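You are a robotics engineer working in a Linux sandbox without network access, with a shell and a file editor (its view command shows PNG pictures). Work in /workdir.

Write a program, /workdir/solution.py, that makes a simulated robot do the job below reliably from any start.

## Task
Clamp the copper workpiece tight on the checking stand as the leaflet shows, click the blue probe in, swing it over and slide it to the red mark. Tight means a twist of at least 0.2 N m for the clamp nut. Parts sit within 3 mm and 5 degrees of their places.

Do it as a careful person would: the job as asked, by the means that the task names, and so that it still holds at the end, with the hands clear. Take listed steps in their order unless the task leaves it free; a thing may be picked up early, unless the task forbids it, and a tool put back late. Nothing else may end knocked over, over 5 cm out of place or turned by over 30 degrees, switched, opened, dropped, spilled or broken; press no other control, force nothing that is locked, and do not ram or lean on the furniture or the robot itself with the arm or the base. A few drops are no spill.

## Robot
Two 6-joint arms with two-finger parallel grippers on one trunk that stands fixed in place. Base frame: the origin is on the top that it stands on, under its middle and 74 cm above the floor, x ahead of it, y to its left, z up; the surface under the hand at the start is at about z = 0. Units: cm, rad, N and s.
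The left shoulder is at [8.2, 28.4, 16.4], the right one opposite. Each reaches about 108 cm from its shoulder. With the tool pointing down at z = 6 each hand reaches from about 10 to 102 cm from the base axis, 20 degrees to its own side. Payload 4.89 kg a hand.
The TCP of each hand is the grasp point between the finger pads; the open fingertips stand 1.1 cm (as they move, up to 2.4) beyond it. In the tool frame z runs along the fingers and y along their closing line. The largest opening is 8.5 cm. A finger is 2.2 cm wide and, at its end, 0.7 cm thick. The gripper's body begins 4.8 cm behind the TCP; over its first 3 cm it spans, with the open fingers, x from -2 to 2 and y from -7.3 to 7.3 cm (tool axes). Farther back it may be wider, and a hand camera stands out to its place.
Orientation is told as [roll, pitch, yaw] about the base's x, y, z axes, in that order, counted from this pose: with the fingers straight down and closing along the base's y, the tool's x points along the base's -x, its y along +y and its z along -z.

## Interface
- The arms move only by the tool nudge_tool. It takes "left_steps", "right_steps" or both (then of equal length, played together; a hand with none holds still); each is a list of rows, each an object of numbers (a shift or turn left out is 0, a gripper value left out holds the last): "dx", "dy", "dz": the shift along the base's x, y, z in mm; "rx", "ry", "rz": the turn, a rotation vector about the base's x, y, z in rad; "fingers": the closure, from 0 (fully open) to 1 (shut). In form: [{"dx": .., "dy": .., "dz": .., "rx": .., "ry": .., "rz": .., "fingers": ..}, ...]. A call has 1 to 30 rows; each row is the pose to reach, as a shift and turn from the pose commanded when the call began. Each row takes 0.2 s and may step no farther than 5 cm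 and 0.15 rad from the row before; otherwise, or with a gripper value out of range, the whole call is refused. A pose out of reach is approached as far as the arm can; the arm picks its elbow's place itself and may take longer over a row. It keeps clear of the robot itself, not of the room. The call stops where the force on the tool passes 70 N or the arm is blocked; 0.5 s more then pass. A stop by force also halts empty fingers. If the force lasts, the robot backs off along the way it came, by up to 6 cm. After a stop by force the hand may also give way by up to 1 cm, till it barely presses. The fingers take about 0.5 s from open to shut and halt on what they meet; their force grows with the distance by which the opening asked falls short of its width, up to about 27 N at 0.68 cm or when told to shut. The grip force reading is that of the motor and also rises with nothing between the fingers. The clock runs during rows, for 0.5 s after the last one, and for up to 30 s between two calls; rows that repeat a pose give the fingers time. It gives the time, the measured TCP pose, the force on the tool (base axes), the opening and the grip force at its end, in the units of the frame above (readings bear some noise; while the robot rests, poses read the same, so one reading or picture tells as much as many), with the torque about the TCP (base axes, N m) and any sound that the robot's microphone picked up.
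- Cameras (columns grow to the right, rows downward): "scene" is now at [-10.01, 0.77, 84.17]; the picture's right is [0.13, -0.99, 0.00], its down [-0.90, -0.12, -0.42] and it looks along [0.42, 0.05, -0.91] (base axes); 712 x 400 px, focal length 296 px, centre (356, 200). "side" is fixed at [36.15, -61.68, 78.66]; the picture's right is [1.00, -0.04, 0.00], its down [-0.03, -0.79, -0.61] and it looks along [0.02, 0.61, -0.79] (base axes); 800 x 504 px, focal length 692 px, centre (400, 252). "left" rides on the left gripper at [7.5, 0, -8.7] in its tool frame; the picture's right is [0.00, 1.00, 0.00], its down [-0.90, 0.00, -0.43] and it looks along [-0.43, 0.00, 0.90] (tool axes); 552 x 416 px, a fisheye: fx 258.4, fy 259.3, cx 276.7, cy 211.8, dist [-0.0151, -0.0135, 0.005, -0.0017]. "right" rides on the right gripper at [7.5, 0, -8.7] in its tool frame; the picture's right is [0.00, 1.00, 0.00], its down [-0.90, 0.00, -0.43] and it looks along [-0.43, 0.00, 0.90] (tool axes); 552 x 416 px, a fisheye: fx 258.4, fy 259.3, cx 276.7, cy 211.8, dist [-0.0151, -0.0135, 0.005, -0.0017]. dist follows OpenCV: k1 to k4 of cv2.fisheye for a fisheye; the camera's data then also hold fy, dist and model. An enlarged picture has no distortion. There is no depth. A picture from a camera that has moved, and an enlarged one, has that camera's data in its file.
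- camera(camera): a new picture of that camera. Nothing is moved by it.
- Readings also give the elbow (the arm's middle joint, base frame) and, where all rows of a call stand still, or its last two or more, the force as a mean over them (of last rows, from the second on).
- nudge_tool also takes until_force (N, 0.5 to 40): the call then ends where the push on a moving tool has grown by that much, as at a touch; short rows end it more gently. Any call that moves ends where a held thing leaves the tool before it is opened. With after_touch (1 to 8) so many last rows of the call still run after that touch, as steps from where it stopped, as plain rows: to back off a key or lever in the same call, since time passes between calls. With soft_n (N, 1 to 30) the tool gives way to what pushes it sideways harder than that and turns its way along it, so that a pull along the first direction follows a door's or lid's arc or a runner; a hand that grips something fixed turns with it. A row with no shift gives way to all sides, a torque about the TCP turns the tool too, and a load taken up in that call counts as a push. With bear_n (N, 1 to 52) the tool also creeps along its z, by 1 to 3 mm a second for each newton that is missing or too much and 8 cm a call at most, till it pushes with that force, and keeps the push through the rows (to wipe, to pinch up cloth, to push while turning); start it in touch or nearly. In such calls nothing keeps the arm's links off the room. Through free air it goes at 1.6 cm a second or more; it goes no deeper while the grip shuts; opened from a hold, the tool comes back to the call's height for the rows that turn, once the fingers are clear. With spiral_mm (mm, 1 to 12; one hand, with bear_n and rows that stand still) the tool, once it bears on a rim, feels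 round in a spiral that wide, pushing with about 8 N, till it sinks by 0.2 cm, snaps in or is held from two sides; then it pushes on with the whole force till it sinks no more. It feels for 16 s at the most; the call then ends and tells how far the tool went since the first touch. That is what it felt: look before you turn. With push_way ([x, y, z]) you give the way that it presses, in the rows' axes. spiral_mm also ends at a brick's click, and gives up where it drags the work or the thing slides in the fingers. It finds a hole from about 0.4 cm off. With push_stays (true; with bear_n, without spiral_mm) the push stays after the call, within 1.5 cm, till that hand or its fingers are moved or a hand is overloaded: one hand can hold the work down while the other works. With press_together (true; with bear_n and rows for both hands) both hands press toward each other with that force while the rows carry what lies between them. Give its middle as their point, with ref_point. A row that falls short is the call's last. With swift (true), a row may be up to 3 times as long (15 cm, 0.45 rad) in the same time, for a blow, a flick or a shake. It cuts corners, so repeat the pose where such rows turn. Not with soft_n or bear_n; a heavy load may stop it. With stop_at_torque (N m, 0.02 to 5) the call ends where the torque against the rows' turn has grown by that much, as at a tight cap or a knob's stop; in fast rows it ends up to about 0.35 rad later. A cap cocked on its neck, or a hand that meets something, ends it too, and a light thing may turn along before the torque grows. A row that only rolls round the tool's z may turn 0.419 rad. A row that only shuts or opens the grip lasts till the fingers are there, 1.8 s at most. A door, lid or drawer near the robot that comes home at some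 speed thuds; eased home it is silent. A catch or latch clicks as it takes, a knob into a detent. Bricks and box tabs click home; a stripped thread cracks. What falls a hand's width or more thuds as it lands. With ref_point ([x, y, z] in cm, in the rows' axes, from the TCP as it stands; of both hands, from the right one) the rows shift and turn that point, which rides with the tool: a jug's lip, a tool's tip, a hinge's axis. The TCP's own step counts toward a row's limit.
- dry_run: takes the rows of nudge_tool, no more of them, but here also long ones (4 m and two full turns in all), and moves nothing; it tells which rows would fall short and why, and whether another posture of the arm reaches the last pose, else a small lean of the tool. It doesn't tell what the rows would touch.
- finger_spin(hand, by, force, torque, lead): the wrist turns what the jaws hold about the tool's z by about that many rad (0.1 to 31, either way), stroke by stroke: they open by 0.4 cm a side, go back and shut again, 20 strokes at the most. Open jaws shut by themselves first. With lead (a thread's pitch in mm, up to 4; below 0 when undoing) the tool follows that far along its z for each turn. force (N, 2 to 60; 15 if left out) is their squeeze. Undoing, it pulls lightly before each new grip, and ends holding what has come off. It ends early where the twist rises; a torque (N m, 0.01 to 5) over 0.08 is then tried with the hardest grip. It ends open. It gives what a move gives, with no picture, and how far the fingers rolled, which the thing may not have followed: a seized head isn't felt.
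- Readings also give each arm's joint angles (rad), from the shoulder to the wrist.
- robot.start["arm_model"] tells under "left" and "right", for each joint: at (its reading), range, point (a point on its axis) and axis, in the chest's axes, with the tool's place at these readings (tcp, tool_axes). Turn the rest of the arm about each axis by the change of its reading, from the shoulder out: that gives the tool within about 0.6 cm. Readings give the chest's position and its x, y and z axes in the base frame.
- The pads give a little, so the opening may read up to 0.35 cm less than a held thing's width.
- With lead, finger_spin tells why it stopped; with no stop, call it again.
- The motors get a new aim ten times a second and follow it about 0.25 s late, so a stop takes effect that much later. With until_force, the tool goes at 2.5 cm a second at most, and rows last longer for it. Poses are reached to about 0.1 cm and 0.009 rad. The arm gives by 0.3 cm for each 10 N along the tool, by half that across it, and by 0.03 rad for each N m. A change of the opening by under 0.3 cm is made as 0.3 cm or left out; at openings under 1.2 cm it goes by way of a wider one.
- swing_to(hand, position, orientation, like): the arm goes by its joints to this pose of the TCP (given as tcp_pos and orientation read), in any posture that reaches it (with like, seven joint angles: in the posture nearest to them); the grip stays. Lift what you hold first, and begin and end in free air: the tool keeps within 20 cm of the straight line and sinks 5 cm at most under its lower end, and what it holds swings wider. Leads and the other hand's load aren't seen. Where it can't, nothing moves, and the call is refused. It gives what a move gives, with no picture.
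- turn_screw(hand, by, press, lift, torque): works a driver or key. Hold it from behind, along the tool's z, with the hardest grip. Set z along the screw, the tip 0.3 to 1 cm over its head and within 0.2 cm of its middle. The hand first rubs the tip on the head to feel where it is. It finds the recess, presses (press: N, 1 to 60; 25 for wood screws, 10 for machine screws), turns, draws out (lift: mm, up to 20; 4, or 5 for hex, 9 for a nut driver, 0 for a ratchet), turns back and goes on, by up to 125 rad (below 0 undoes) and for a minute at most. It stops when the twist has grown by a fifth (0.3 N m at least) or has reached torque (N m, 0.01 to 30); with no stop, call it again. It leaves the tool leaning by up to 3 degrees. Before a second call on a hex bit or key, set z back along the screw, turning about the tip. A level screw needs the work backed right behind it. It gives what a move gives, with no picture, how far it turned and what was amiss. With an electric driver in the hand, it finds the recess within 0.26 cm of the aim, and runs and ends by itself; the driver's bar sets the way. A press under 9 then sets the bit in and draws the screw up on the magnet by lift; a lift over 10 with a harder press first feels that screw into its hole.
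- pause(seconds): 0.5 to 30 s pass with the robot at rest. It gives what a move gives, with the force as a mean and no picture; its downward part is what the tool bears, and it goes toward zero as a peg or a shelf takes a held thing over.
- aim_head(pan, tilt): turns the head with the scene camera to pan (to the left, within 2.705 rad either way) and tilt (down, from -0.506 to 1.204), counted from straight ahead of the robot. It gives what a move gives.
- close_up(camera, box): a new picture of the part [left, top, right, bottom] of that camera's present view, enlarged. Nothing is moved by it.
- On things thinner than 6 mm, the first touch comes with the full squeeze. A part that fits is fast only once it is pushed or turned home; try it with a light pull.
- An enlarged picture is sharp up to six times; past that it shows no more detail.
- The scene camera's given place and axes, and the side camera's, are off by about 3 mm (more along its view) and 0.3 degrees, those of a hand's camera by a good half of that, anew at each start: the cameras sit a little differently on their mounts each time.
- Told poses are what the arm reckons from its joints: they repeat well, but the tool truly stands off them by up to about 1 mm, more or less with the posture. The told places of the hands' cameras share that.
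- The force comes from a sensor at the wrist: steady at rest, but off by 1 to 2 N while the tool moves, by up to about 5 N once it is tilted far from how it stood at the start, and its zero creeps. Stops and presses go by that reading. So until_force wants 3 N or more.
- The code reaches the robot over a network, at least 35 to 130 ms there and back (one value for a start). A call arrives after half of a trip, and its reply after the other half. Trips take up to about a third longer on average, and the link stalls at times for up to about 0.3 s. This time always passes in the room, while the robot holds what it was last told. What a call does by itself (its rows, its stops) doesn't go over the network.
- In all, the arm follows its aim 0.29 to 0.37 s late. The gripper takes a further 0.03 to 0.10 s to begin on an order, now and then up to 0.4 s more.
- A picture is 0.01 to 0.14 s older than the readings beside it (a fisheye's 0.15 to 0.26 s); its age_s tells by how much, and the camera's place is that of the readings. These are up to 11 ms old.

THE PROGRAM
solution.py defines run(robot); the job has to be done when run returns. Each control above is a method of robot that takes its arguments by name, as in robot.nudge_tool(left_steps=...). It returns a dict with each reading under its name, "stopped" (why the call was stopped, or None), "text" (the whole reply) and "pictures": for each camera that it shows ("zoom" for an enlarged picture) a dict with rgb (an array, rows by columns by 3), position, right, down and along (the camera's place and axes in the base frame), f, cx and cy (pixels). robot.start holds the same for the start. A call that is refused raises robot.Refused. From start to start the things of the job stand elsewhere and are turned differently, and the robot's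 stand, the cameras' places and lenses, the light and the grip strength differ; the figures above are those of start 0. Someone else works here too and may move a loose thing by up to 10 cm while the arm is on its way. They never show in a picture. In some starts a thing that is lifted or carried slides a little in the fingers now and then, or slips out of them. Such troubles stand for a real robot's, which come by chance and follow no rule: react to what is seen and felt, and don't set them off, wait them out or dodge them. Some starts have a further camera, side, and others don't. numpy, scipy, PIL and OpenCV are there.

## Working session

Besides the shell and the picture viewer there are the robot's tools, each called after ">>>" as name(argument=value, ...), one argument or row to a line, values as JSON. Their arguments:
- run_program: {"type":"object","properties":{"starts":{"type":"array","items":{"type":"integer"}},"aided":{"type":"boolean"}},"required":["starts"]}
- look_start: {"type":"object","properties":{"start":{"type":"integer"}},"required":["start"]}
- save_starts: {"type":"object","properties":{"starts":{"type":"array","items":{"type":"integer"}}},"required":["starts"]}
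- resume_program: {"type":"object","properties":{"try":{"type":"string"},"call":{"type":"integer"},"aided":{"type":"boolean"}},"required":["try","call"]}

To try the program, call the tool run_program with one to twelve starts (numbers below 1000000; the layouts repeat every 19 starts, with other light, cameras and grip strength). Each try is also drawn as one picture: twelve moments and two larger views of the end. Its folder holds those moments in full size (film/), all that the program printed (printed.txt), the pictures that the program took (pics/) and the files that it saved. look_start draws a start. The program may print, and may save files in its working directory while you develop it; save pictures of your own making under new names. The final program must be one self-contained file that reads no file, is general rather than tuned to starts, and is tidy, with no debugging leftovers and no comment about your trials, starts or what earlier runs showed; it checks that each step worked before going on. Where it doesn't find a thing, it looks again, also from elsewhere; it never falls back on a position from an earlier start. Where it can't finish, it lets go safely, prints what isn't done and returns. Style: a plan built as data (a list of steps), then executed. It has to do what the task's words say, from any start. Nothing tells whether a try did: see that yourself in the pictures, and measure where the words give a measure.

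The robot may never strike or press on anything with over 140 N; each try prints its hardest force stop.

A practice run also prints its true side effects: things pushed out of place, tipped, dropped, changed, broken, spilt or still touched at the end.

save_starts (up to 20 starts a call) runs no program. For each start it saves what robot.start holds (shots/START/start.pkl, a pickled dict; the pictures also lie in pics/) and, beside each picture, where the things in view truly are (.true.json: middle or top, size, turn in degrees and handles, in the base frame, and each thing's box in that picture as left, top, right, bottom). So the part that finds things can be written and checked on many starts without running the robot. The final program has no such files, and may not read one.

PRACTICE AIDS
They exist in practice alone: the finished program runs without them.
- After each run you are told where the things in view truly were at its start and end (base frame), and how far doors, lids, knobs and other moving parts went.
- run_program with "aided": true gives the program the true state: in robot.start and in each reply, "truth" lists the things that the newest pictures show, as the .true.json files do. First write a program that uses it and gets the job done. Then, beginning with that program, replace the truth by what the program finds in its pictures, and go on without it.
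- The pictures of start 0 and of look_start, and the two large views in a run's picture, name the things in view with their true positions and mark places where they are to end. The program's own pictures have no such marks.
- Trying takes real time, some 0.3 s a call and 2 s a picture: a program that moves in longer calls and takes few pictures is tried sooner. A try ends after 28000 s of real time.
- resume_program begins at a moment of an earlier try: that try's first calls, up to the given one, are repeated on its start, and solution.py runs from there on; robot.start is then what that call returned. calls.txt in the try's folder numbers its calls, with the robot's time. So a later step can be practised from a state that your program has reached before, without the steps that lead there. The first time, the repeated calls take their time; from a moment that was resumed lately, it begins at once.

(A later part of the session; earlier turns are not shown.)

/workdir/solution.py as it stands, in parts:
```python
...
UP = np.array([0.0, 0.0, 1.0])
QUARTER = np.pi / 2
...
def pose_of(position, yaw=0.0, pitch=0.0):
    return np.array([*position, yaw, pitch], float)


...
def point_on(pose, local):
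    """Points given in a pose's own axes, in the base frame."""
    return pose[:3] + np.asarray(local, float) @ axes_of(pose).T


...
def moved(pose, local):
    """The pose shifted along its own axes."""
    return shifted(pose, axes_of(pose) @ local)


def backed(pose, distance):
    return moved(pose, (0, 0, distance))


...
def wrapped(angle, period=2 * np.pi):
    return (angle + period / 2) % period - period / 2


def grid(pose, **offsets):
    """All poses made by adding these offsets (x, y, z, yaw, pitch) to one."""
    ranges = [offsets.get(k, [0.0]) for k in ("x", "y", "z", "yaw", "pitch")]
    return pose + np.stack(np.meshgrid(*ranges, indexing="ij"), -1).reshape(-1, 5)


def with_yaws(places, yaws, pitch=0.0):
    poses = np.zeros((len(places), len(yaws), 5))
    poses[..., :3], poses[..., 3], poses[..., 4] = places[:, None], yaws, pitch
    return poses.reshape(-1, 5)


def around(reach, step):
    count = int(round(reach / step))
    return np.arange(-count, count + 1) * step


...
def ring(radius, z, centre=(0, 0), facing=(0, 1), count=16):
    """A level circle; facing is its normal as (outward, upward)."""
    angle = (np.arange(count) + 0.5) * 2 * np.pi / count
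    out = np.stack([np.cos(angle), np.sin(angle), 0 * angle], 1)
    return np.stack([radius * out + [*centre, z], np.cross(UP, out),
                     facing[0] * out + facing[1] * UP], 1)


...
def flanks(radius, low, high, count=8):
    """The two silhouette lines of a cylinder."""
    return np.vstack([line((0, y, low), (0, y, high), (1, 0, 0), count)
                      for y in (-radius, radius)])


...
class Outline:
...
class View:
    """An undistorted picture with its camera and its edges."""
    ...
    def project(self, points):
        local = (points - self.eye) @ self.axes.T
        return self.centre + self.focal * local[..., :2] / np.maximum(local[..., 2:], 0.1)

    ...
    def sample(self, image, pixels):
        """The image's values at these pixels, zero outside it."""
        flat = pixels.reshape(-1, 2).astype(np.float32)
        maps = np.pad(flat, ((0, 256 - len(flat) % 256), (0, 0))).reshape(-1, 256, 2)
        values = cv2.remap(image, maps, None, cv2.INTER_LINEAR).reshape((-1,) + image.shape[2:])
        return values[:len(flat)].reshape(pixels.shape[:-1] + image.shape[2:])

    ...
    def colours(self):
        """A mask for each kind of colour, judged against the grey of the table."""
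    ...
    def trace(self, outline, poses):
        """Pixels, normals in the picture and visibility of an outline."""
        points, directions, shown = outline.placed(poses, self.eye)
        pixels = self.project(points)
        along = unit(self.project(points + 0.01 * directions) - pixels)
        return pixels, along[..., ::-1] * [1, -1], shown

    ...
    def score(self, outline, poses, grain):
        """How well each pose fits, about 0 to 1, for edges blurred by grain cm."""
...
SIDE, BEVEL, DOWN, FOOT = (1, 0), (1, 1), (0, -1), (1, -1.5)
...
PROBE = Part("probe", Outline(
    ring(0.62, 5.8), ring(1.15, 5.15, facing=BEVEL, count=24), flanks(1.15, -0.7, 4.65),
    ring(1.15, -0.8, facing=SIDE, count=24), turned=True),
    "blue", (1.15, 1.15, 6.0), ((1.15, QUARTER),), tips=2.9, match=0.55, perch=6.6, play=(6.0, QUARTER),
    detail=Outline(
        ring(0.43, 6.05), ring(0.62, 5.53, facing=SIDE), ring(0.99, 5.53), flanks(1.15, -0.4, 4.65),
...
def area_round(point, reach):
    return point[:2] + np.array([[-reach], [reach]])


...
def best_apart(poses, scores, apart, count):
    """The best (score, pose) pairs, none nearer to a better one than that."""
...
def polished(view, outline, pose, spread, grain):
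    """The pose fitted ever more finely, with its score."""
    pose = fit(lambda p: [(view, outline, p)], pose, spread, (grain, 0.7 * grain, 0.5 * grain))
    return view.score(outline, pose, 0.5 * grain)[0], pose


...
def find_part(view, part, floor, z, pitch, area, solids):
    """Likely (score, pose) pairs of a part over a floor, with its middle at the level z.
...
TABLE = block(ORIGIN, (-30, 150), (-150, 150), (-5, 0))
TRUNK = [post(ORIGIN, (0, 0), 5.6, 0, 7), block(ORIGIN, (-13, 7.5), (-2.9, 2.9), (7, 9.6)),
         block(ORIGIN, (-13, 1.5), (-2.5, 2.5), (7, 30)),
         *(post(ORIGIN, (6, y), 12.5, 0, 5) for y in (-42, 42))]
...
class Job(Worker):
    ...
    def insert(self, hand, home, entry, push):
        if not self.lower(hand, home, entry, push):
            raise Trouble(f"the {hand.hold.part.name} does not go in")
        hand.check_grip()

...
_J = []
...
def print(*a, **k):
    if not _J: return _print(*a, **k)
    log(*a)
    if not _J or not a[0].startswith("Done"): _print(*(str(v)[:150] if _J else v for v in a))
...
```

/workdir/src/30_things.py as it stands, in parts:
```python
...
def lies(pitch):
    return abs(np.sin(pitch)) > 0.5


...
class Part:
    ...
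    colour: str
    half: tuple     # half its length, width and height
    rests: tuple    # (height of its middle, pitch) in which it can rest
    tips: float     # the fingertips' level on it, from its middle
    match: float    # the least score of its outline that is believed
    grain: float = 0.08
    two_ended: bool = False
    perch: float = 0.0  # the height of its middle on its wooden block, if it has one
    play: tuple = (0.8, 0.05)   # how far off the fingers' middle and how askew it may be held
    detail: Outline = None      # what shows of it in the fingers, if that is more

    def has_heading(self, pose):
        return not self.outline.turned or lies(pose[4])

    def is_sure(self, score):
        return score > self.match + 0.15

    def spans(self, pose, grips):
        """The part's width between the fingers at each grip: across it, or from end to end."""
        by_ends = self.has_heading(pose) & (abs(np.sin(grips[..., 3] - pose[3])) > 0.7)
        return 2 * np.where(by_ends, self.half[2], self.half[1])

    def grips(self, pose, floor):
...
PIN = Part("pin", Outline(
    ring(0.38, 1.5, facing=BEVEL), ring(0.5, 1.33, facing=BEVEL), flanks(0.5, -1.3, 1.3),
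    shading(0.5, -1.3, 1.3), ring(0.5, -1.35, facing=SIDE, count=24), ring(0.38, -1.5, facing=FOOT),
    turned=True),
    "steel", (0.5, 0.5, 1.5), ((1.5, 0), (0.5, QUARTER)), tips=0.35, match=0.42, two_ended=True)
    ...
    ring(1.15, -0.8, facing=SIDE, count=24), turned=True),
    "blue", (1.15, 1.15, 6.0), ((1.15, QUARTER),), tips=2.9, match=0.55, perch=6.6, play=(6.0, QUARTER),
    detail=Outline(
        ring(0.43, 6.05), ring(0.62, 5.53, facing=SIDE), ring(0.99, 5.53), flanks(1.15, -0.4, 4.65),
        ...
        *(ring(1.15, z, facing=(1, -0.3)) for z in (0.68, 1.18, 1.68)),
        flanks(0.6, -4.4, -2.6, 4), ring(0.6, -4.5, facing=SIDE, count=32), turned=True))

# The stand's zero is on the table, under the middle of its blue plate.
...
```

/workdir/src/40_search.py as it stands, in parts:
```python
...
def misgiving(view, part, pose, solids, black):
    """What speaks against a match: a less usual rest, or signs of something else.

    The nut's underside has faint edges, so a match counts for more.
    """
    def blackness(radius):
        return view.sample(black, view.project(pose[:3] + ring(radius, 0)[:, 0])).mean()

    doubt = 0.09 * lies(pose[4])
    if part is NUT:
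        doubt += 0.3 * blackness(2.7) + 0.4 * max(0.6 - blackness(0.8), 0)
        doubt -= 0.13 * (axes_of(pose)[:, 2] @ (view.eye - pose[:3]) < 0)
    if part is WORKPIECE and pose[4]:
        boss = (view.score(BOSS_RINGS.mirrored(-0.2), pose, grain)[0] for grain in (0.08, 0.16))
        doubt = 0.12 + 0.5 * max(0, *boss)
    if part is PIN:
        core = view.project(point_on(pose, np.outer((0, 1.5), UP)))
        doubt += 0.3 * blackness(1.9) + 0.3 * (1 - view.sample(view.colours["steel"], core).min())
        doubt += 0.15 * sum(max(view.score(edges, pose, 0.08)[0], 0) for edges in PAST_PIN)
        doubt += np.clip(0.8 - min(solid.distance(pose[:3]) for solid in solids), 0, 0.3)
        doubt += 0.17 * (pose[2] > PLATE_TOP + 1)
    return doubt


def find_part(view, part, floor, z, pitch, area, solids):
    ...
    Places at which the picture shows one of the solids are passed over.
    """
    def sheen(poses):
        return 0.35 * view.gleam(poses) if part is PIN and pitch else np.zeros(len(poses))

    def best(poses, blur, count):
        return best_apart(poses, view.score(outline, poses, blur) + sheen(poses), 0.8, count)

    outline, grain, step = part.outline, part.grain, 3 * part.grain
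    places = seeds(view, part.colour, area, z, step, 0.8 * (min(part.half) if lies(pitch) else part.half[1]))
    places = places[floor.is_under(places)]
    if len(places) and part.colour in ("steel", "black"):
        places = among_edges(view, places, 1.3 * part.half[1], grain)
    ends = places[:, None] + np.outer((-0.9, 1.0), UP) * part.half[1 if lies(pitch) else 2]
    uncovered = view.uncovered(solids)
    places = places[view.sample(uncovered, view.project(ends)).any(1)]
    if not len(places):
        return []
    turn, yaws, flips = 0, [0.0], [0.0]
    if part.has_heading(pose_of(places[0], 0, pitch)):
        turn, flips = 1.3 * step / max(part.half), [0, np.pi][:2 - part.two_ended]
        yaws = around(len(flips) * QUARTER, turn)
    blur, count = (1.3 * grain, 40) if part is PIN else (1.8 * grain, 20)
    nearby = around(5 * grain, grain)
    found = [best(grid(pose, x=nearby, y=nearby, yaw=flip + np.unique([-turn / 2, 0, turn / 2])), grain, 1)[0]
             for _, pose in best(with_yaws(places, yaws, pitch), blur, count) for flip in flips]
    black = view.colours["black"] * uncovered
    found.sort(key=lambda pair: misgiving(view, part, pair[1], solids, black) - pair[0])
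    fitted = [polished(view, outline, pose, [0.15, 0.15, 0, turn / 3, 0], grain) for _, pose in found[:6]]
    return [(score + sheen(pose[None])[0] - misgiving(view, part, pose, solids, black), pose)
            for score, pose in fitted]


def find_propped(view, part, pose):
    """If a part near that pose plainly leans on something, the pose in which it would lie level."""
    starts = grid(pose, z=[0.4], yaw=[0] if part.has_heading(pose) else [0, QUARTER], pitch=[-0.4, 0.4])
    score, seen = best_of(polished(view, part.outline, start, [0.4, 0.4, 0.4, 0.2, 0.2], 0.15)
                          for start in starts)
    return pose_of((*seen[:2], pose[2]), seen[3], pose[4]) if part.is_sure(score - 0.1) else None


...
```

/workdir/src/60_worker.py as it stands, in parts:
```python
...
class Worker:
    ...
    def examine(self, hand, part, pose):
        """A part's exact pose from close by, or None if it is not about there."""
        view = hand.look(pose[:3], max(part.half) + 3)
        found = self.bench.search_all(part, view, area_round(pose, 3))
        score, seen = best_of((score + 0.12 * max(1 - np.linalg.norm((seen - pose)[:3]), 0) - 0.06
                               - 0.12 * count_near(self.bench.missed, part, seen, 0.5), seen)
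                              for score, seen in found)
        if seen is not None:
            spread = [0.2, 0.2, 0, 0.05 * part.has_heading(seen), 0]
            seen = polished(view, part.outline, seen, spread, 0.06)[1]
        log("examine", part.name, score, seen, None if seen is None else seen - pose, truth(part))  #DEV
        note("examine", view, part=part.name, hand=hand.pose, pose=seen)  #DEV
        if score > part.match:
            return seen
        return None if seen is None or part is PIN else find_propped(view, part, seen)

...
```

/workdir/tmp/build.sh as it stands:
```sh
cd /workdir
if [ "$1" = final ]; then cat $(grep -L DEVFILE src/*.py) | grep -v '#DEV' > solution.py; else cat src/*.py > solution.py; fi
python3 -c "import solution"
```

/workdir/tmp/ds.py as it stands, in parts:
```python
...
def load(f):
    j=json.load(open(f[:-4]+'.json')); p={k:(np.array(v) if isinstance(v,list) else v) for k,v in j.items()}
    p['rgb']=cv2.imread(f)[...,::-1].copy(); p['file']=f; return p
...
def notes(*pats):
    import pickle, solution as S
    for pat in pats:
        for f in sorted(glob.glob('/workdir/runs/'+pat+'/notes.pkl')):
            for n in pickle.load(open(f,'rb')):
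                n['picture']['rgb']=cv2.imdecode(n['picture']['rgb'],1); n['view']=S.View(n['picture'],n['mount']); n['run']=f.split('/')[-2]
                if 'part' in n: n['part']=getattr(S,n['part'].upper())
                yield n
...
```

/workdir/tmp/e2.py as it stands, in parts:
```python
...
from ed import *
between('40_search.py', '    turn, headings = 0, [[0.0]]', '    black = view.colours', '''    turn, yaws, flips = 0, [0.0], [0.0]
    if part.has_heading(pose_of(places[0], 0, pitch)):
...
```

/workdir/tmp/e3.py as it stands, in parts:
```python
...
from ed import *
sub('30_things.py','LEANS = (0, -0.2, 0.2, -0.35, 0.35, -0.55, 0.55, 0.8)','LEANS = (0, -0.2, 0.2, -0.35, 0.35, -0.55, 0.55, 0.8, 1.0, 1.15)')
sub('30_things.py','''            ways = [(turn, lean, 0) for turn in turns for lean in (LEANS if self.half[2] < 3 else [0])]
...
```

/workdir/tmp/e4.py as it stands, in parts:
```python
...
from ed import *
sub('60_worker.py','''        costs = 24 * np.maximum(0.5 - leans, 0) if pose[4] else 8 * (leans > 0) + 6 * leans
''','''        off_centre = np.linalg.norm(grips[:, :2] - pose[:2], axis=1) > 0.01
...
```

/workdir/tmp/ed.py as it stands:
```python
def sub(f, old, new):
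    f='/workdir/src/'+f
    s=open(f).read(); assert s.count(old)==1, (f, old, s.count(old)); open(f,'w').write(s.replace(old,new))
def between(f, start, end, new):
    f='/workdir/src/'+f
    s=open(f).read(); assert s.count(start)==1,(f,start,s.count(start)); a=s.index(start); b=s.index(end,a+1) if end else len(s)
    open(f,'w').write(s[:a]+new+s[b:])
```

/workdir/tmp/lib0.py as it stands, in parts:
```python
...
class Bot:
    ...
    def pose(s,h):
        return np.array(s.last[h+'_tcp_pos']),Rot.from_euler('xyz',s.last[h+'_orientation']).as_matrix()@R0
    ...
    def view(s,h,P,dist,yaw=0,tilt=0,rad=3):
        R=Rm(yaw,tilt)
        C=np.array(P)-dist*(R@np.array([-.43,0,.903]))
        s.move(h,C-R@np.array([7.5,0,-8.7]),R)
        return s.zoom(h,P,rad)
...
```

View /workdir/tmp/m.png

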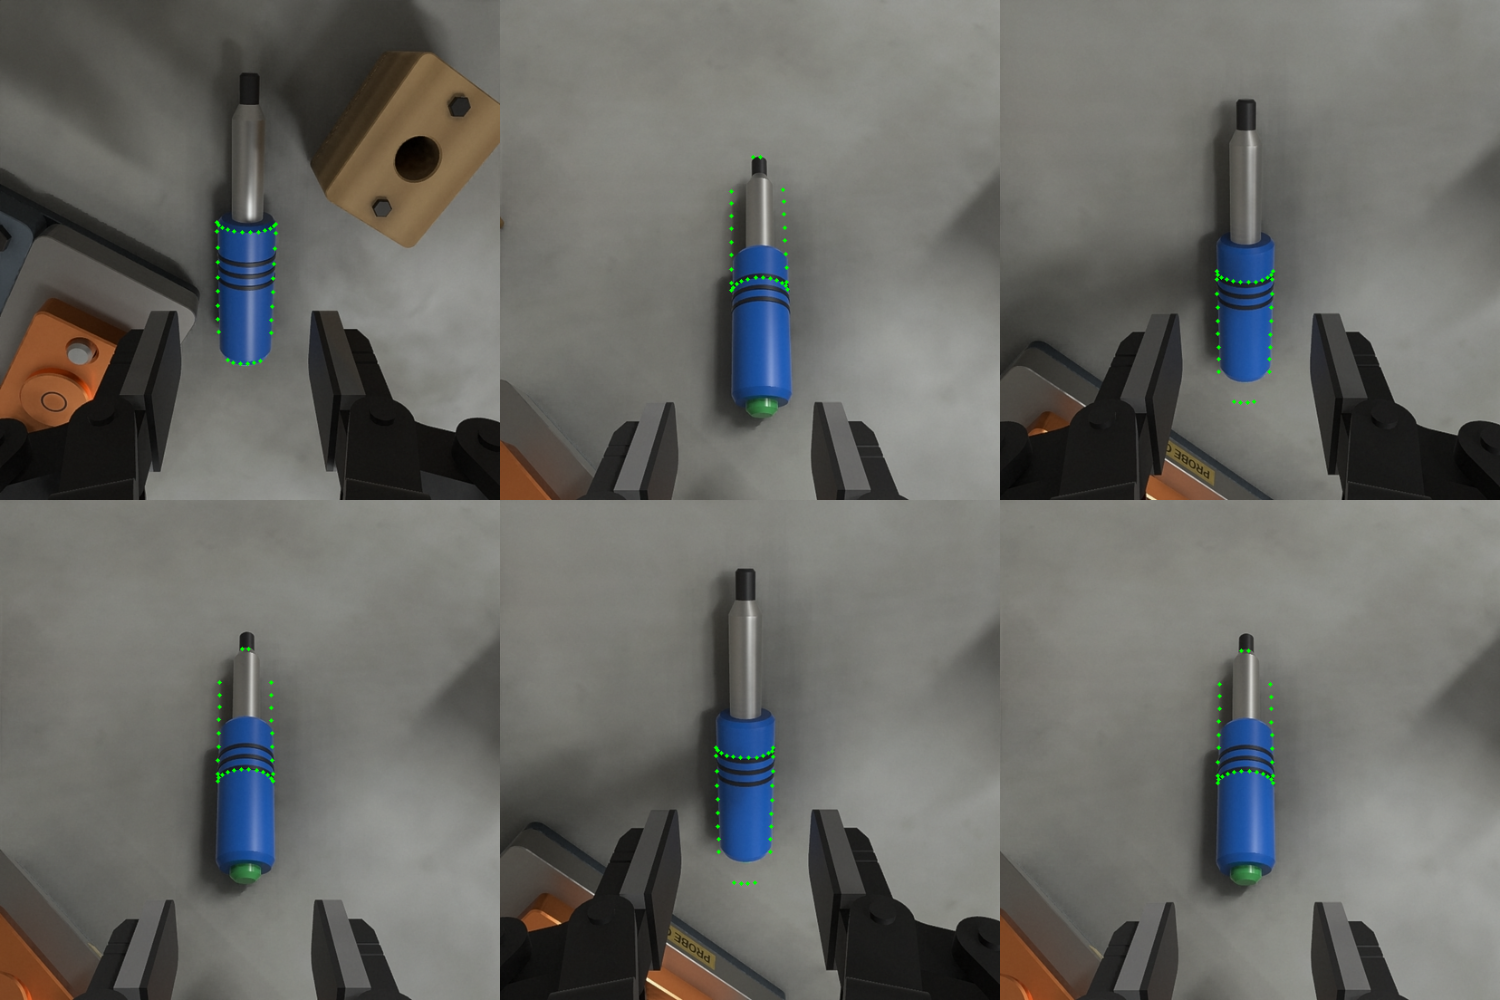

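```bash
cd /workdir; cat > tmp/t_69b.py <<'E'
import sys,pickle,glob,numpy as np,cv2,copy
sys.path.insert(0,'/workdir')
from solution import *
import solution as S
S._J[:]=[]
sel=[]
for f in sorted(glob.glob('runs/*/notes.pkl')):
    if f<'runs/044': continue
    try: N=pickle.load(open(f,'rb'))
    except Exception as e: continue
    k=0
    for n in N:
        if n['kind']=='examine' and n['part']=='probe' and n['pose'] is not None and n['pose'][4]>1 and k<4:
            k+=1; n['file']=f; sel.append(n)
print(len(sel))
pickle.dump(sel,open('tmp/lying.pkl','wb'))
E
python3 tmp/t_69b.py
cat > tmp/t_69c.py <<'E'
import sys,pickle,glob,numpy as np,cv2,copy
sys.path.insert(0,'/workdir')
from solution import *
sel=pickle.load(open('tmp/lying.pkl','rb'))
basic=PROBE.outline
ims=[]
for n in sel:
    pic=dict(n['picture']); pic['rgb']=cv2.imdecode(pic['rgb'],1)
    v=View(pic,n['mount'])
    out=[]
    for o in (basic,PROBE.detail):
        PROBE.outline=o
        f=find_part(v,PROBE,TABLE,1.15,QUARTER,area_round(n['pose'],3),TRUNK)
        f.sort(key=lambda p:-p[0])
        r=best_apart(np.array([p for _,p in f]),np.array([s for s,_ in f]),0.4,2) if f else []
        out.append(r)
    print(n['file'][5:17],n['call'],' | '.join(' '.join('%.2f (%.1f %.1f %.1f)'%(s,p[0],p[1],wrapped(p[3])) for s,p in r) for r in out))
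    im=np.ascontiguousarray(pic['rgb'][...,::-1])
    if out[1]:
        px,_,sh=v.trace(PROBE.detail,out[1][0][1][None])
        for p in px[0][sh[0]]: cv2.circle(im,tuple(int(a) for a in p),3,(0,255,0),-1)
    s=260/max(im.shape[:2]); im=cv2.resize(im,None,fx=s,fy=s,interpolation=cv2.INTER_AREA)
    ims.append(np.pad(im,((0,260-im.shape[0]),(0,260-im.shape[1]),(0,0))))
while len(ims)%7: ims.append(ims[0]*0)
cv2.imwrite('tmp/m.png',np.vstack([np.hstack(ims[i:i+7]) for i in range(0,len(ims),7)]))
E
time python3 tmp/t_69c.py
```

```text
6
063_start62/ 1170 0.76 (28.9 -20.8 1.4) 0.47 (29.3 -19.1 1.4) | 0.28 (29.3 -18.9 1.4) 0.23 (28.9 -21.0 1.4)
063_start62/ 1226 0.66 (30.0 -16.0 -1.8) 0.64 (29.8 -17.0 1.3) | 0.72 (30.0 -15.9 -1.8) 0.26 (29.4 -18.4 1.4)
063_start69/ 906 0.64 (29.6 -17.2 -1.0) 0.61 (29.0 -16.2 -1.0) | 0.65 (29.5 -17.1 2.1) 0.42 (29.0 -16.2 -1.0)
063_start69/ 932 0.65 (29.3 -16.9 -1.0) 0.64 (29.0 -16.3 -1.0) | 0.68 (29.5 -17.2 2.1) 0.45 (28.8 -16.1 -1.0)
063_start69/ 938 0.90 (29.4 -16.9 2.1) 0.68 (28.4 -15.3 2.1) | 0.54 (29.5 -17.1 2.1) 0.12 (28.2 -14.6 0.6)
063_start69/ 947 0.89 (29.4 -16.9 2.1) 0.69 (28.4 -15.3 2.1) | 0.55 (29.5 -17.1 2.1) 0.11 (30.1 -16.8 -2.7)
real	0m18.280s
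user	0m17.671s
sys	0m0.755s
```

View /workdir/tmp/m.png

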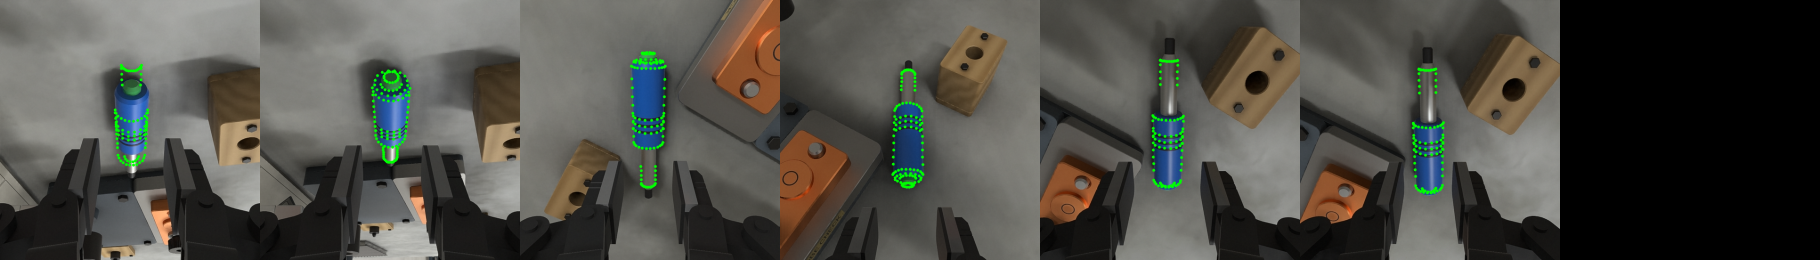

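```bash
cd /workdir; cp -r src tmp/src_bak_063; python3 - <<'E'
import sys; sys.path.insert(0,'tmp')
from ed import *
sub('40_search.py','''    if part is PIN:
        core =''','''    if part is PROBE and pose[4]:
        levels = np.array([-4, -3, -2.3, 2.5, 3.5, 4.5])
        blue = view.sample(view.colours["blue"], view.project(point_on(pose, np.outer(levels, UP))))
        doubt += 0.5 * abs(blue - (levels > 0)).mean()
    if part is PIN:
        core =''')
sub('40_search.py','''             for _, pose in best(with_yaws(places, yaws, pitch), blur, count) for flip in flips]''',
'''             for _, pose in best(poses, blur, count) for flip in flips]''')
sub('40_search.py','''    nearby = around(5 * grain, grain)
''','''    nearby = around(5 * grain, grain)
    poses = backed(with_yaws(places, yaws, pitch), -part.patch * lies(pitch))
''')
sub('30_things.py','''    play: tuple''','''    patch: float = 0.0  # how far over its middle its colour shows best
    play: tuple''')
sub('30_things.py','''tips=2.9, match=0.55, perch=6.6, play=(6.0, QUARTER),
    detail''','''tips=2.9, match=0.55, perch=6.6, patch=3.2,
    play=(6.0, QUARTER), detail''')
E
sh tmp/build.sh
cat > tmp/t_69d.py <<'E'
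import sys,pickle,glob,numpy as np,cv2,copy
sys.path.insert(0,'/workdir')
from solution import *
sel=[]
for f in sorted(glob.glob('runs/*/notes.pkl')):
    N=pickle.load(open(f,'rb')); k=0
    for n in N:
        if n['part']=='probe' if 'part' in n else False:
          if (n['kind']=='examine' and n['pose'] is not None and n['pose'][4]>1 or n['kind']=='round' and k<2) and k<11:
            k+=1; n['file']=f; sel.append(n)
ims=[]
for n in sel:
    pic=dict(n['picture']); pic['rgb']=cv2.imdecode(pic['rgb'],1)
    v=View(pic,n['mount'])
    area=area_round(n['pose'],4) if n['kind']=='examine' else area_round(n['spot'],13)
    f=find_part(v,PROBE,TABLE,1.15,QUARTER,area,TRUNK)
    r=best_apart(np.array([p for _,p in f]),np.array([s for s,_ in f]),0.4,2) if f else []
    print(n['file'][5:17],n['call'],n['kind'],' '.join('%.2f (%.1f %.1f %.1f)'%(s,p[0],p[1],wrapped(p[3])) for s,p in r))
    im=np.ascontiguousarray(pic['rgb'][...,::-1])
    if r:
        px,_,sh=v.trace(PROBE.outline,r[0][1][None])
        for p in px[0][sh[0]]: cv2.circle(im,tuple(int(a) for a in p),3,(0,255,0),-1)
    s=260/max(im.shape[:2]); im=cv2.resize(im,None,fx=s,fy=s,interpolation=cv2.INTER_AREA)
    ims.append(np.pad(im,((0,260-im.shape[0]),(0,260-im.shape[1]),(0,0))))
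while len(ims)%7: ims.append(ims[0]*0)
cv2.imwrite('tmp/m.png',np.vstack([np.hstack(ims[i:i+7]) for i in range(0,len(ims),7)]))
E
ls runs/*/notes.pkl | wc -l; time python3 tmp/t_69d.py
```

```text
103
039_start51/ 396 round 0.19 (21.1 -17.4 3.1) 0.16 (21.1 -18.3 3.1)
040_start47/ 450 round 0.23 (26.8 -30.4 1.4) 0.22 (31.0 -27.7 3.1)
040_start53/ 338 round 0.07 (38.6 -19.8 -2.7) 0.06 (37.0 -22.3 2.9)
040_start53/ 344 round 0.22 (35.1 -24.5 1.6) 0.19 (38.1 -24.8 2.5)
041_start60/ 669 round 0.32 (31.1 -23.1 -3.1) 0.25 (26.0 -23.0 0.0)
041_start60/ 769 round 0.54 (31.1 -16.7 -0.0) 0.48 (31.0 -17.2 0.0)
041_start60/ 775 examine 0.78 (33.1 -16.7 -0.0) 0.66 (37.5 -16.9 3.1)
041_start62/ 1183 round 0.04 (41.1 -19.0 -2.3) 0.01 (38.6 -18.3 1.5)
041_start62/ 1191 round 0.27 (38.4 -18.3 1.4) 0.05 (41.6 -22.9 2.7)
042_start60/ 816 round 0.34 (27.8 -25.4 1.5) 0.32 (26.8 -25.3 1.2)
042_start60/ 858 round 0.20 (26.6 -25.5 1.2) 0.19 (30.4 -22.6 -3.1)
044_start64/ 573 round 
044_start64/ 581 round 
045_start200 343 round 0.16 (41.8 -12.0 -1.5) 0.15 (41.1 -16.8 1.2)
045_start200 351 round 0.15 (41.1 -16.8 1.2) 0.14 (41.9 -12.0 -1.4)
048_start14/ 105 round 0.07 (26.9 -20.8 -1.4) 0.06 (27.7 -20.9 -1.8)
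061_start503 611 round 0.27 (26.8 -30.2 1.3) 0.27 (31.0 -28.4 -3.1)
063_start62/ 1129 round 0.50 (30.0 -16.1 -1.8) 0.45 (29.7 -17.4 -1.8)
063_start62/ 1170 examine 0.76 (28.9 -20.8 1.4) 0.56 (29.9 -16.0 -1.8)
063_start62/ 1226 examine 0.83 (29.0 -20.2 1.4) 0.76 (28.9 -20.8 1.4)
063_start67/ 1014 round 0.46 (37.6 -22.7 0.1) 0.37 (39.0 -22.6 0.1)
063_start67/ 1027 round 
063_start69/ 898 round 0.59 (29.4 -16.9 2.1) 0.44 (26.1 -11.3 -1.0)
063_start69/ 906 examine 0.62 (27.2 -13.3 -1.0) 0.49 (26.1 -11.2 -1.0)
063_start69/ 932 examine 0.53 (26.5 -12.2 -1.0) 0.51 (29.5 -17.1 2.1)
063_start69/ 938 examine 0.90 (29.4 -16.9 2.1) 0.75 (28.7 -15.7 2.1)
063_start69/ 947 examine 0.89 (29.4 -16.9 2.1) 0.71 (28.8 -15.9 2.1)
063_start69/ 980 examine 0.62 (22.5 -6.7 -2.4) 0.56 (23.6 -5.6 -2.4)
063_start69/ 987 examine 0.70 (20.4 -8.7 0.8) 0.49 (20.9 -8.2 0.8)
063_start69/ 992 examine 0.51 (23.9 -5.5 -2.4) 0.46 (22.6 -6.7 -2.4)
063_start69/ 999 examine 0.67 (20.5 -8.7 0.8) 0.49 (19.4 -9.7 0.8)
063_start69/ 1004 examine 0.51 (23.9 -5.5 -2.4) 0.50 (22.5 -6.7 -2.4)
063_start69/ 1011 examine 0.69 (20.4 -8.7 0.8) 0.47 (19.4 -9.7 0.8)
real	0m49.397s
user	0m46.616s
sys	0m2.076s
```

View /workdir/tmp/m.png

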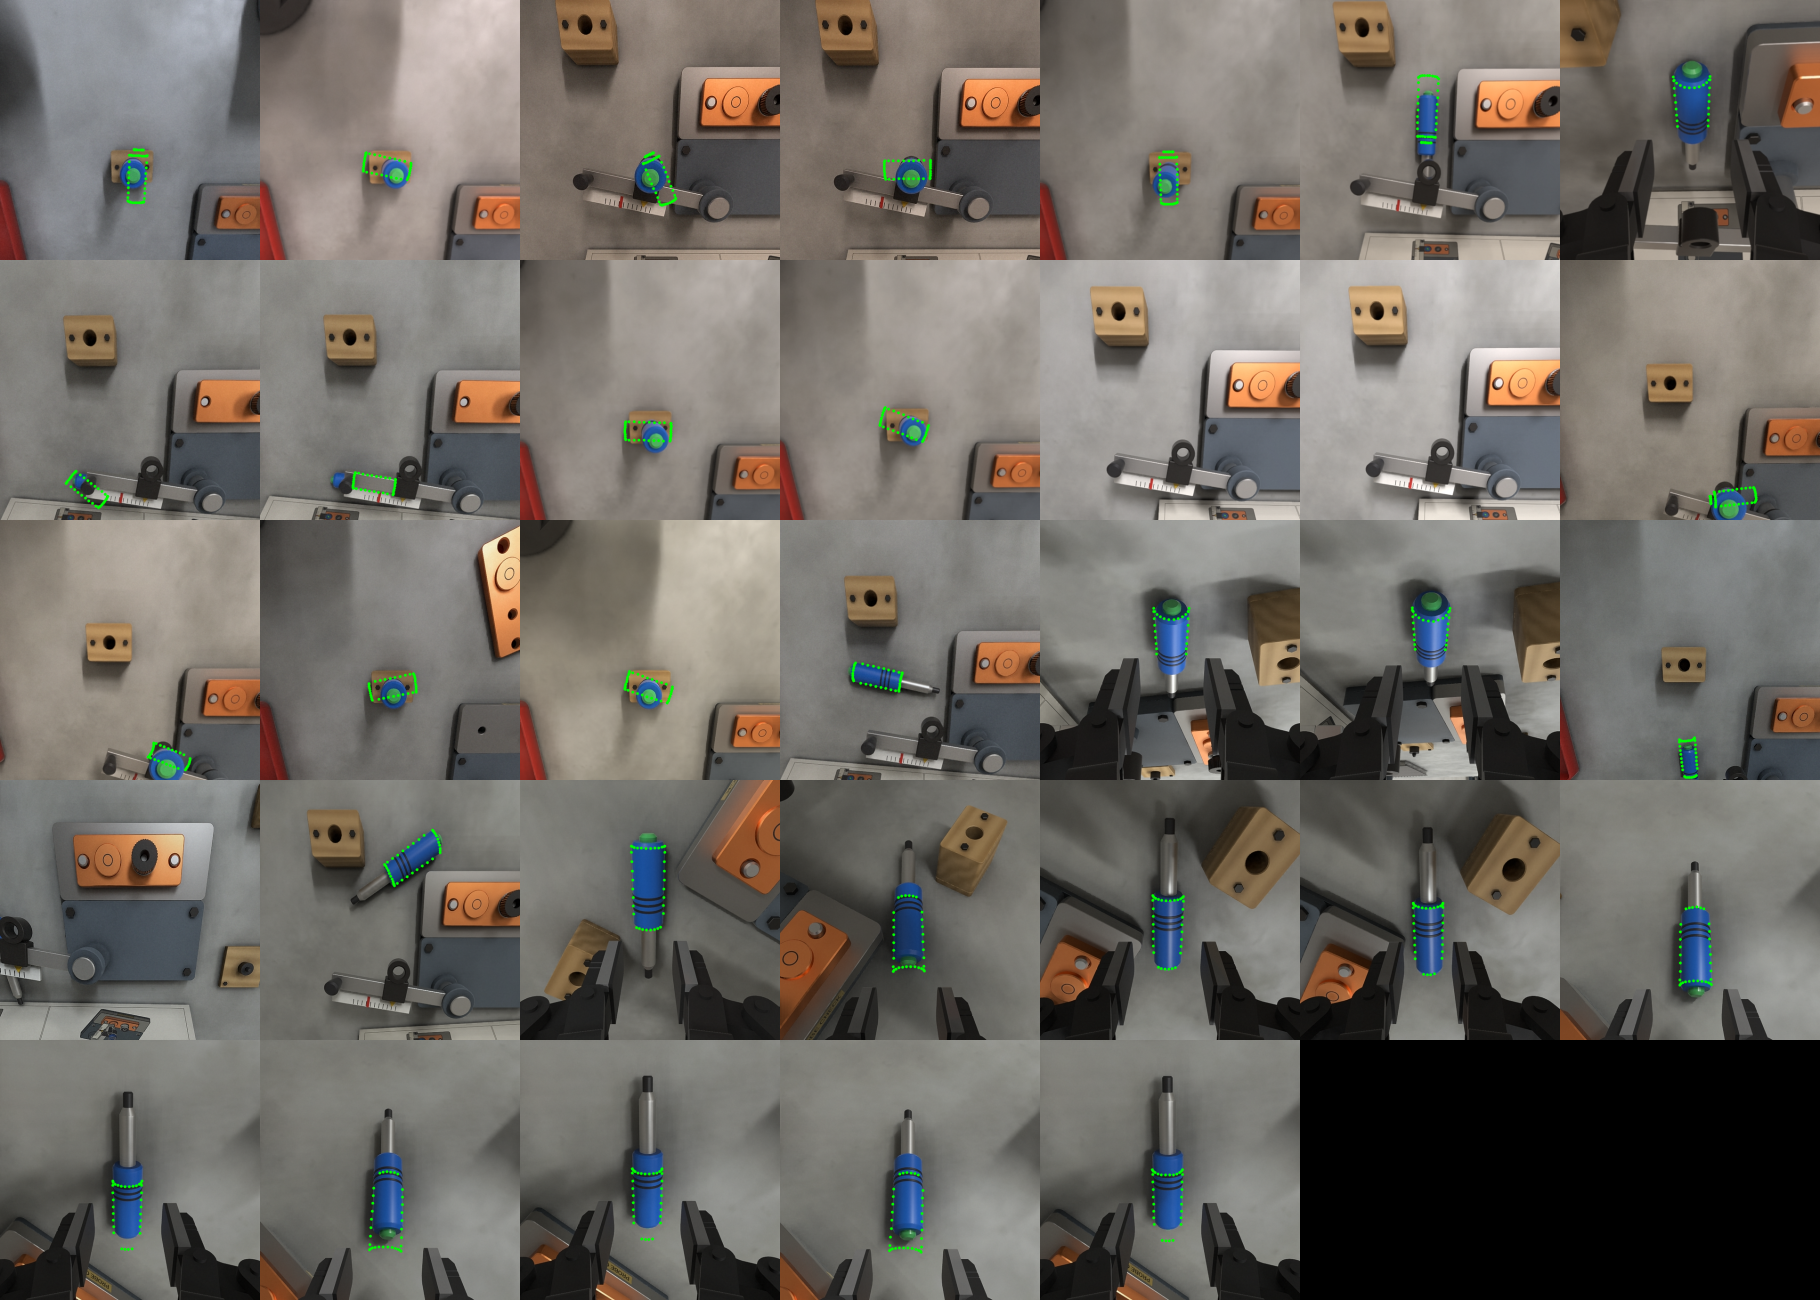

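```bash
cd /workdir; cat > tmp/t_69e.py <<'E'
import sys,pickle,glob,numpy as np,cv2,copy
sys.path.insert(0,'/workdir')
from solution import *
true={('041_start60',775):(33.1,-16.7,0),('041_start60',769):(33.1,-16.7,0),('063_start62',1226):(30,-15.9,-1.8),('063_start62',1129):(30,-15.9,-1.8),('063_start69',898):(29.45,-17,2.1),('063_start69',906):(29.5,-17.1,2.1),('063_start69',932):(29.5,-17.1,2.1),('063_start69',938):(29.5,-17.1,2.1),('063_start69',980):(19.5,-9.65,.77),('063_start69',987):(19.5,-9.65,.77),('063_start69',992):(19.5,-9.65,.77),('063_start69',999):(19.5,-9.65,.77)}
V=[]
for r in sorted({k[0] for k in true}):
    for n in pickle.load(open(f'runs/{r}/notes.pkl','rb')):
        if (r,n['call']) in true and n['kind'] in('examine','round'):
            pic=dict(n['picture']); pic['rgb']=cv2.imdecode(pic['rgb'],1)
            x,y,a=true[r,n['call']]
            V.append((r,n['call'],pic,n['mount'],pose_of((x,y,1.15),a,QUARTER)))
pickle.dump(V,open('tmp/lying.pkl','wb'))
comps={'top':lambda r=.43,z=6.05:ring(r,z),'btn':lambda r=.62,z=5.53:ring(r,z,facing=SIDE),'sh':lambda r=.99,z=5.53:ring(r,z),
'body':lambda r=1.15,z=0:flanks(r,-.4,5.1),'r5':lambda r=1.15,z=5.24:ring(r,z,facing=SIDE,count=24),'r-':lambda r=1.15,z=-.55:ring(r,z,facing=SIDE,count=24),
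'rb':lambda r=1.0,z=-.8:ring(r,z,facing=FOOT,count=24),
'k1':lambda r=1.15,z=.68:ring(r,z,facing=SIDE),'k2':lambda r=1.15,z=1.18:ring(r,z,facing=SIDE),'k3':lambda r=1.15,z=1.68:ring(r,z,facing=SIDE),
'shank':lambda r=.6,z=0:flanks(r,-4.4,-1.6),'cone':lambda r=.6,z=-4.5:ring(r,z,facing=SIDE),'tipr':lambda r=.37,z=-5:ring(r,z,facing=SIDE),'tip':lambda r=.37,z=0:flanks(r,-5.9,-5.1,4),'end':lambda r=.33,z=-6:ring(r,z,facing=FOOT)}
full=Outline(*(f() for k,f in comps.items() if k not in('rb','end','tipr','cone')),turned=True)
views=[]
for r,c,pic,m,p in V:
    v=View(pic,m)
    g=np.vstack([moved(p,(0,0,d))[None] for d in around(.5,.1)]); g=np.vstack([grid(q,x=around(.2,.1),y=around(.2,.1),yaw=around(.06,.02)) for q in g])
    p=g[v.score(full,g,.08).argmax()]
    s,p=polished(v,full,p,[.1,.1,0,.03,0],.08); views.append((v,p))
    print(r,c,round(s,2),p,' '.join('%s %.1f'%(k,v.score(Outline(f(),turned=True),p,.04)[0]) for k,f in comps.items()))
for k,f in comps.items():
    r0,z0=f.__defaults__
    res=[(np.mean([v.score(Outline(f(r0+dr,z0+dz),turned=True),p,.04)[0] for v,p in views]),round(r0+dr,2),round(z0+dz,2)) for dr in around(.08,.04) for dz in (around(.3,.05) if z0 else [0])]
    print(k,(r0,z0),'%.2f'%[a for a in res if abs(a[1]-r0)<.01 and abs(a[2]-z0)<.01][0][0],'best %.2f %s %s'%max(res))
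E
time python3 tmp/t_69e.py
```

```text
041_start60 769 0.14 [ 32.56 -16.76   1.15  -0.05   1.57] top 0.0 btn 1.0 sh 0.0 body 0.9 r5 -0.6 r- 0.6 rb 0.6 k1 -0.4 k2 -0.4 k3 -0.5 shank 0.0 cone -0.0 tipr -0.0 tip 0.0 end -0.1
041_start60 775 0.45 [ 32.86 -16.74   1.15  -0.04   1.57] top 0.0 btn -0.0 sh 0.0 body 0.8 r5 1.0 r- 0.8 rb 0.5 k1 0.4 k2 0.4 k3 0.4 shank -0.0 cone 0.1 tipr 0.0 tip -0.0 end 0.0
063_start62 1129 0.6 [ 29.96 -16.16   1.15  -1.78   1.57] top 0.0 btn 0.6 sh 0.0 body 0.9 r5 0.5 r- -0.5 rb 0.1 k1 0.9 k2 0.8 k3 0.9 shank 0.7 cone -0.4 tipr -0.2 tip 0.8 end -0.1
063_start62 1226 0.72 [ 29.96 -15.9    1.15  -1.78   1.57] top 0.7 btn 0.9 sh 0.9 body 0.9 r5 0.9 r- 1.0 rb 0.0 k1 0.6 k2 0.6 k3 0.5 shank 0.4 cone 0.8 tipr 0.9 tip 0.5 end 0.0
063_start69 898 0.69 [ 29.41 -16.97   1.15   2.1    1.57] top 0.0 btn 0.4 sh 0.0 body 0.9 r5 0.4 r- -0.3 rb 0.1 k1 1.0 k2 1.0 k3 1.0 shank 1.1 cone -0.5 tipr 0.0 tip 0.6 end 0.2
063_start69 906 0.77 [ 29.5  -17.1    1.15   2.1    1.57] top 0.6 btn 0.9 sh 0.3 body 1.0 r5 0.5 r- 0.9 rb 0.3 k1 0.9 k2 0.9 k3 0.9 shank 1.1 cone 0.9 tipr 0.3 tip 0.8 end 0.0
063_start69 932 0.79 [ 29.51 -17.2    1.15   2.1    1.57] top 0.6 btn 0.7 sh 0.6 body 0.8 r5 0.5 r- 1.0 rb 0.0 k1 0.8 k2 0.8 k3 0.9 shank 1.1 cone 0.7 tipr 0.3 tip 0.8 end 0.0
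063_start69 938 0.85 [ 29.53 -17.15   1.15   2.1    1.57] top 0.0 btn -0.2 sh 0.0 body 0.9 r5 0.8 r- 0.9 rb 0.2 k1 1.0 k2 1.0 k3 1.0 shank 1.1 cone -0.4 tipr -0.2 tip 0.8 end 0.0
063_start69 980 0.69 [19.32 -9.77  1.15  0.77  1.57] top 0.6 btn 0.4 sh 0.4 body 0.9 r5 0.4 r- 0.7 rb 0.0 k1 0.8 k2 0.8 k3 0.8 shank 0.8 cone 0.3 tipr 0.1 tip 1.1 end 0.0
063_start69 987 0.75 [19.53 -9.6   1.15  0.77  1.57] top 0.0 btn 0.2 sh 0.0 body 0.8 r5 0.8 r- 0.0 rb 0.0 k1 1.1 k2 1.1 k3 1.1 shank 0.9 cone -0.3 tipr -0.4 tip 1.0 end -0.3
063_start69 992 0.69 [19.33 -9.77  1.15  0.77  1.57] top 0.6 btn 0.5 sh 0.5 body 0.9 r5 0.5 r- 0.7 rb 0.0 k1 0.7 k2 0.7 k3 0.7 shank 0.8 cone 0.4 tipr 0.3 tip 1.1 end 0.0
063_start69 999 0.75 [19.53 -9.6   1.15  0.77  1.57] top 0.0 btn 0.2 sh 0.0 body 0.8 r5 0.7 r- -0.0 rb -0.0 k1 1.1 k2 1.1 k3 1.1 shank 1.0 cone -0.4 tipr -0.4 tip 1.0 end -0.3
top (0.43, 6.05) 0.26 best 0.30 0.39 6.05
btn (0.62, 5.53) 0.46 best 0.50 0.58 5.53
sh (0.99, 5.53) 0.24 best 0.26 0.99 5.58
body (1.15, 0) 0.87 best 0.87 1.15 0
r5 (1.15, 5.24) 0.53 best 0.53 1.15 5.24
r- (1.15, -0.55) 0.48 best 0.48 1.15 -0.55
rb (1.0, -0.8) 0.15 best 0.32 0.96 -0.9
k1 (1.15, 0.68) 0.75 best 0.81 1.19 0.68
k2 (1.15, 1.18) 0.74 best 0.79 1.19 1.18
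k3 (1.15, 1.68) 0.74 best 0.78 1.19 1.68
shank (0.6, 0) 0.74 best 0.74 0.6 0
cone (0.6, -4.5) 0.10 best 0.15 0.52 -4.6
tipr (0.37, -5) 0.06 best 0.37 0.29 -5.1
tip (0.37, 0) 0.71 best 0.80 0.33 0
end (0.33, -6) -0.04 best 0.28 0.25 -6.1
real	0m9.329s
user	0m8.774s
sys	0m0.527s
```

```bash
cd /workdir; cp tmp/src_bak_063/*.py src/; python3 - <<'E'
import sys; sys.path.insert(0,'tmp')
from ed import *
sub('30_things.py','''what shows of it in the fingers, if that is more
''','''what shows of it in the fingers, if that is more
    profile: Outline = None     # what shows of it when it lies, if that is more

    def outline_at(self, pitch):
        return self.profile if self.profile and lies(pitch) else self.outline
''')
sub('30_things.py','''ring(0.6, -4.5, facing=SIDE, count=32), turned=True))
''','''ring(0.6, -4.5, facing=SIDE, count=32), turned=True),
    profile=Outline(
        ring(0.43, 6.05, count=8), flanks(1.15, -0.4, 5.1, 14), flanks(0.6, -4.4, -1.6, 9),
        flanks(0.34, -5.9, -5.1, 3), *(ring(1.17, z, facing=SIDE) for z in (5.24, 1.68, 1.18, 0.68, -0.55)),
        turned=True))
''')
sub('40_search.py','''outline, grain, step = part.outline, part.grain''','''outline, grain, step = part.outline_at(pitch), part.grain''')
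sub('40_search.py','''polished(view, part.outline, start, [0.4, 0.4, 0.4, 0.2, 0.2], 0.15)
                          for start in starts)''','''polished(view, part.outline_at(pose[4]), start, [0.4, 0.4, 0.4, 0.2, 0.2], 0.15)
                          for start in starts)''')
sub('60_worker.py','''polished(view, part.outline, seen, spread, 0.06)''','''polished(view, part.outline_at(seen[4]), seen, spread, 0.06)''')
E
sh tmp/build.sh; sed -i 's/v.trace(PROBE.outline/v.trace(PROBE.profile/' tmp/t_69d.py; python3 tmp/t_69d.py
```

```text
039_start51/ 396 round 0.06 (18.0 -17.7 -1.0) -0.01 (17.9 -18.1 2.6)
040_start47/ 450 round 0.03 (27.9 -27.1 1.0)
040_start53/ 338 round 0.15 (36.0 -20.4 1.4) 0.10 (34.4 -21.2 -0.5)
040_start53/ 344 round 0.15 (36.0 -20.2 1.4) 0.10 (34.5 -20.7 -0.3)
041_start60/ 669 round 0.06 (29.1 -23.7 -0.7) 0.05 (29.5 -23.0 -0.9)
041_start60/ 769 round 0.28 (37.4 -17.5 3.0) 0.25 (37.4 -16.7 -3.0)
041_start60/ 775 examine 0.65 (37.6 -16.9 3.1) 0.42 (36.4 -16.9 3.1)
041_start62/ 1183 round 0.12 (37.9 -21.2 1.4) 0.09 (37.5 -20.9 -1.7)
041_start62/ 1191 round 0.13 (38.3 -21.4 1.5) 0.12 (38.7 -21.3 -1.7)
042_start60/ 816 round 0.05 (28.5 -22.5 -0.8) -0.00 (27.6 -21.3 1.1)
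042_start60/ 858 round 0.01 (27.7 -22.3 1.1)
044_start64/ 573 round 
044_start64/ 581 round 
045_start200 343 round 0.14 (44.4 -17.1 -1.9) 0.13 (43.2 -13.1 -1.3)
045_start200 351 round 0.15 (44.5 -17.1 -1.9) 0.12 (43.2 -13.1 -1.3)
048_start14/ 105 round -0.02 (27.8 -23.2 -0.9)
061_start503 611 round -0.02 (28.0 -28.6 2.1) -0.02 (26.7 -27.3 -3.0)
063_start62/ 1129 round 0.58 (30.0 -16.2 -1.8) 0.37 (29.8 -17.1 -1.8)
063_start62/ 1170 examine 0.50 (29.8 -16.4 -1.8) 0.41 (29.4 -18.5 1.4)
063_start62/ 1226 examine 0.65 (30.0 -15.9 -1.8) 0.43 (29.8 -16.6 -1.8)
063_start67/ 1014 round 0.22 (41.3 -22.4 0.1) 0.19 (38.8 -22.6 0.1)
063_start67/ 1027 round 
063_start69/ 898 round 0.73 (29.4 -17.0 2.1) 0.53 (29.2 -16.5 2.1)
063_start69/ 906 examine 0.82 (29.5 -17.1 2.1) 0.48 (29.2 -16.5 2.1)
063_start69/ 932 examine 0.83 (29.5 -17.2 2.1) 0.55 (29.8 -17.7 2.1)
063_start69/ 938 examine 0.87 (29.5 -17.2 2.1) 0.60 (29.2 -16.6 2.1)
063_start69/ 947 examine 0.88 (29.5 -17.2 2.1) 0.64 (29.3 -16.7 2.1)
063_start69/ 980 examine 0.74 (19.3 -9.8 0.8) 0.46 (19.8 -9.3 0.8)
063_start69/ 987 examine 0.77 (19.5 -9.6 0.8) 0.55 (19.9 -9.3 0.8)
063_start69/ 992 examine 0.71 (19.3 -9.8 0.8) 0.44 (19.8 -9.3 0.8)
063_start69/ 999 examine 0.79 (19.5 -9.6 0.8) 0.55 (19.9 -9.3 0.8)
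063_start69/ 1004 examine 0.72 (19.3 -9.8 0.8) 0.46 (19.8 -9.3 0.8)
063_start69/ 1011 examine 0.78 (19.5 -9.6 0.8) 0.54 (19.9 -9.3 0.8)
```

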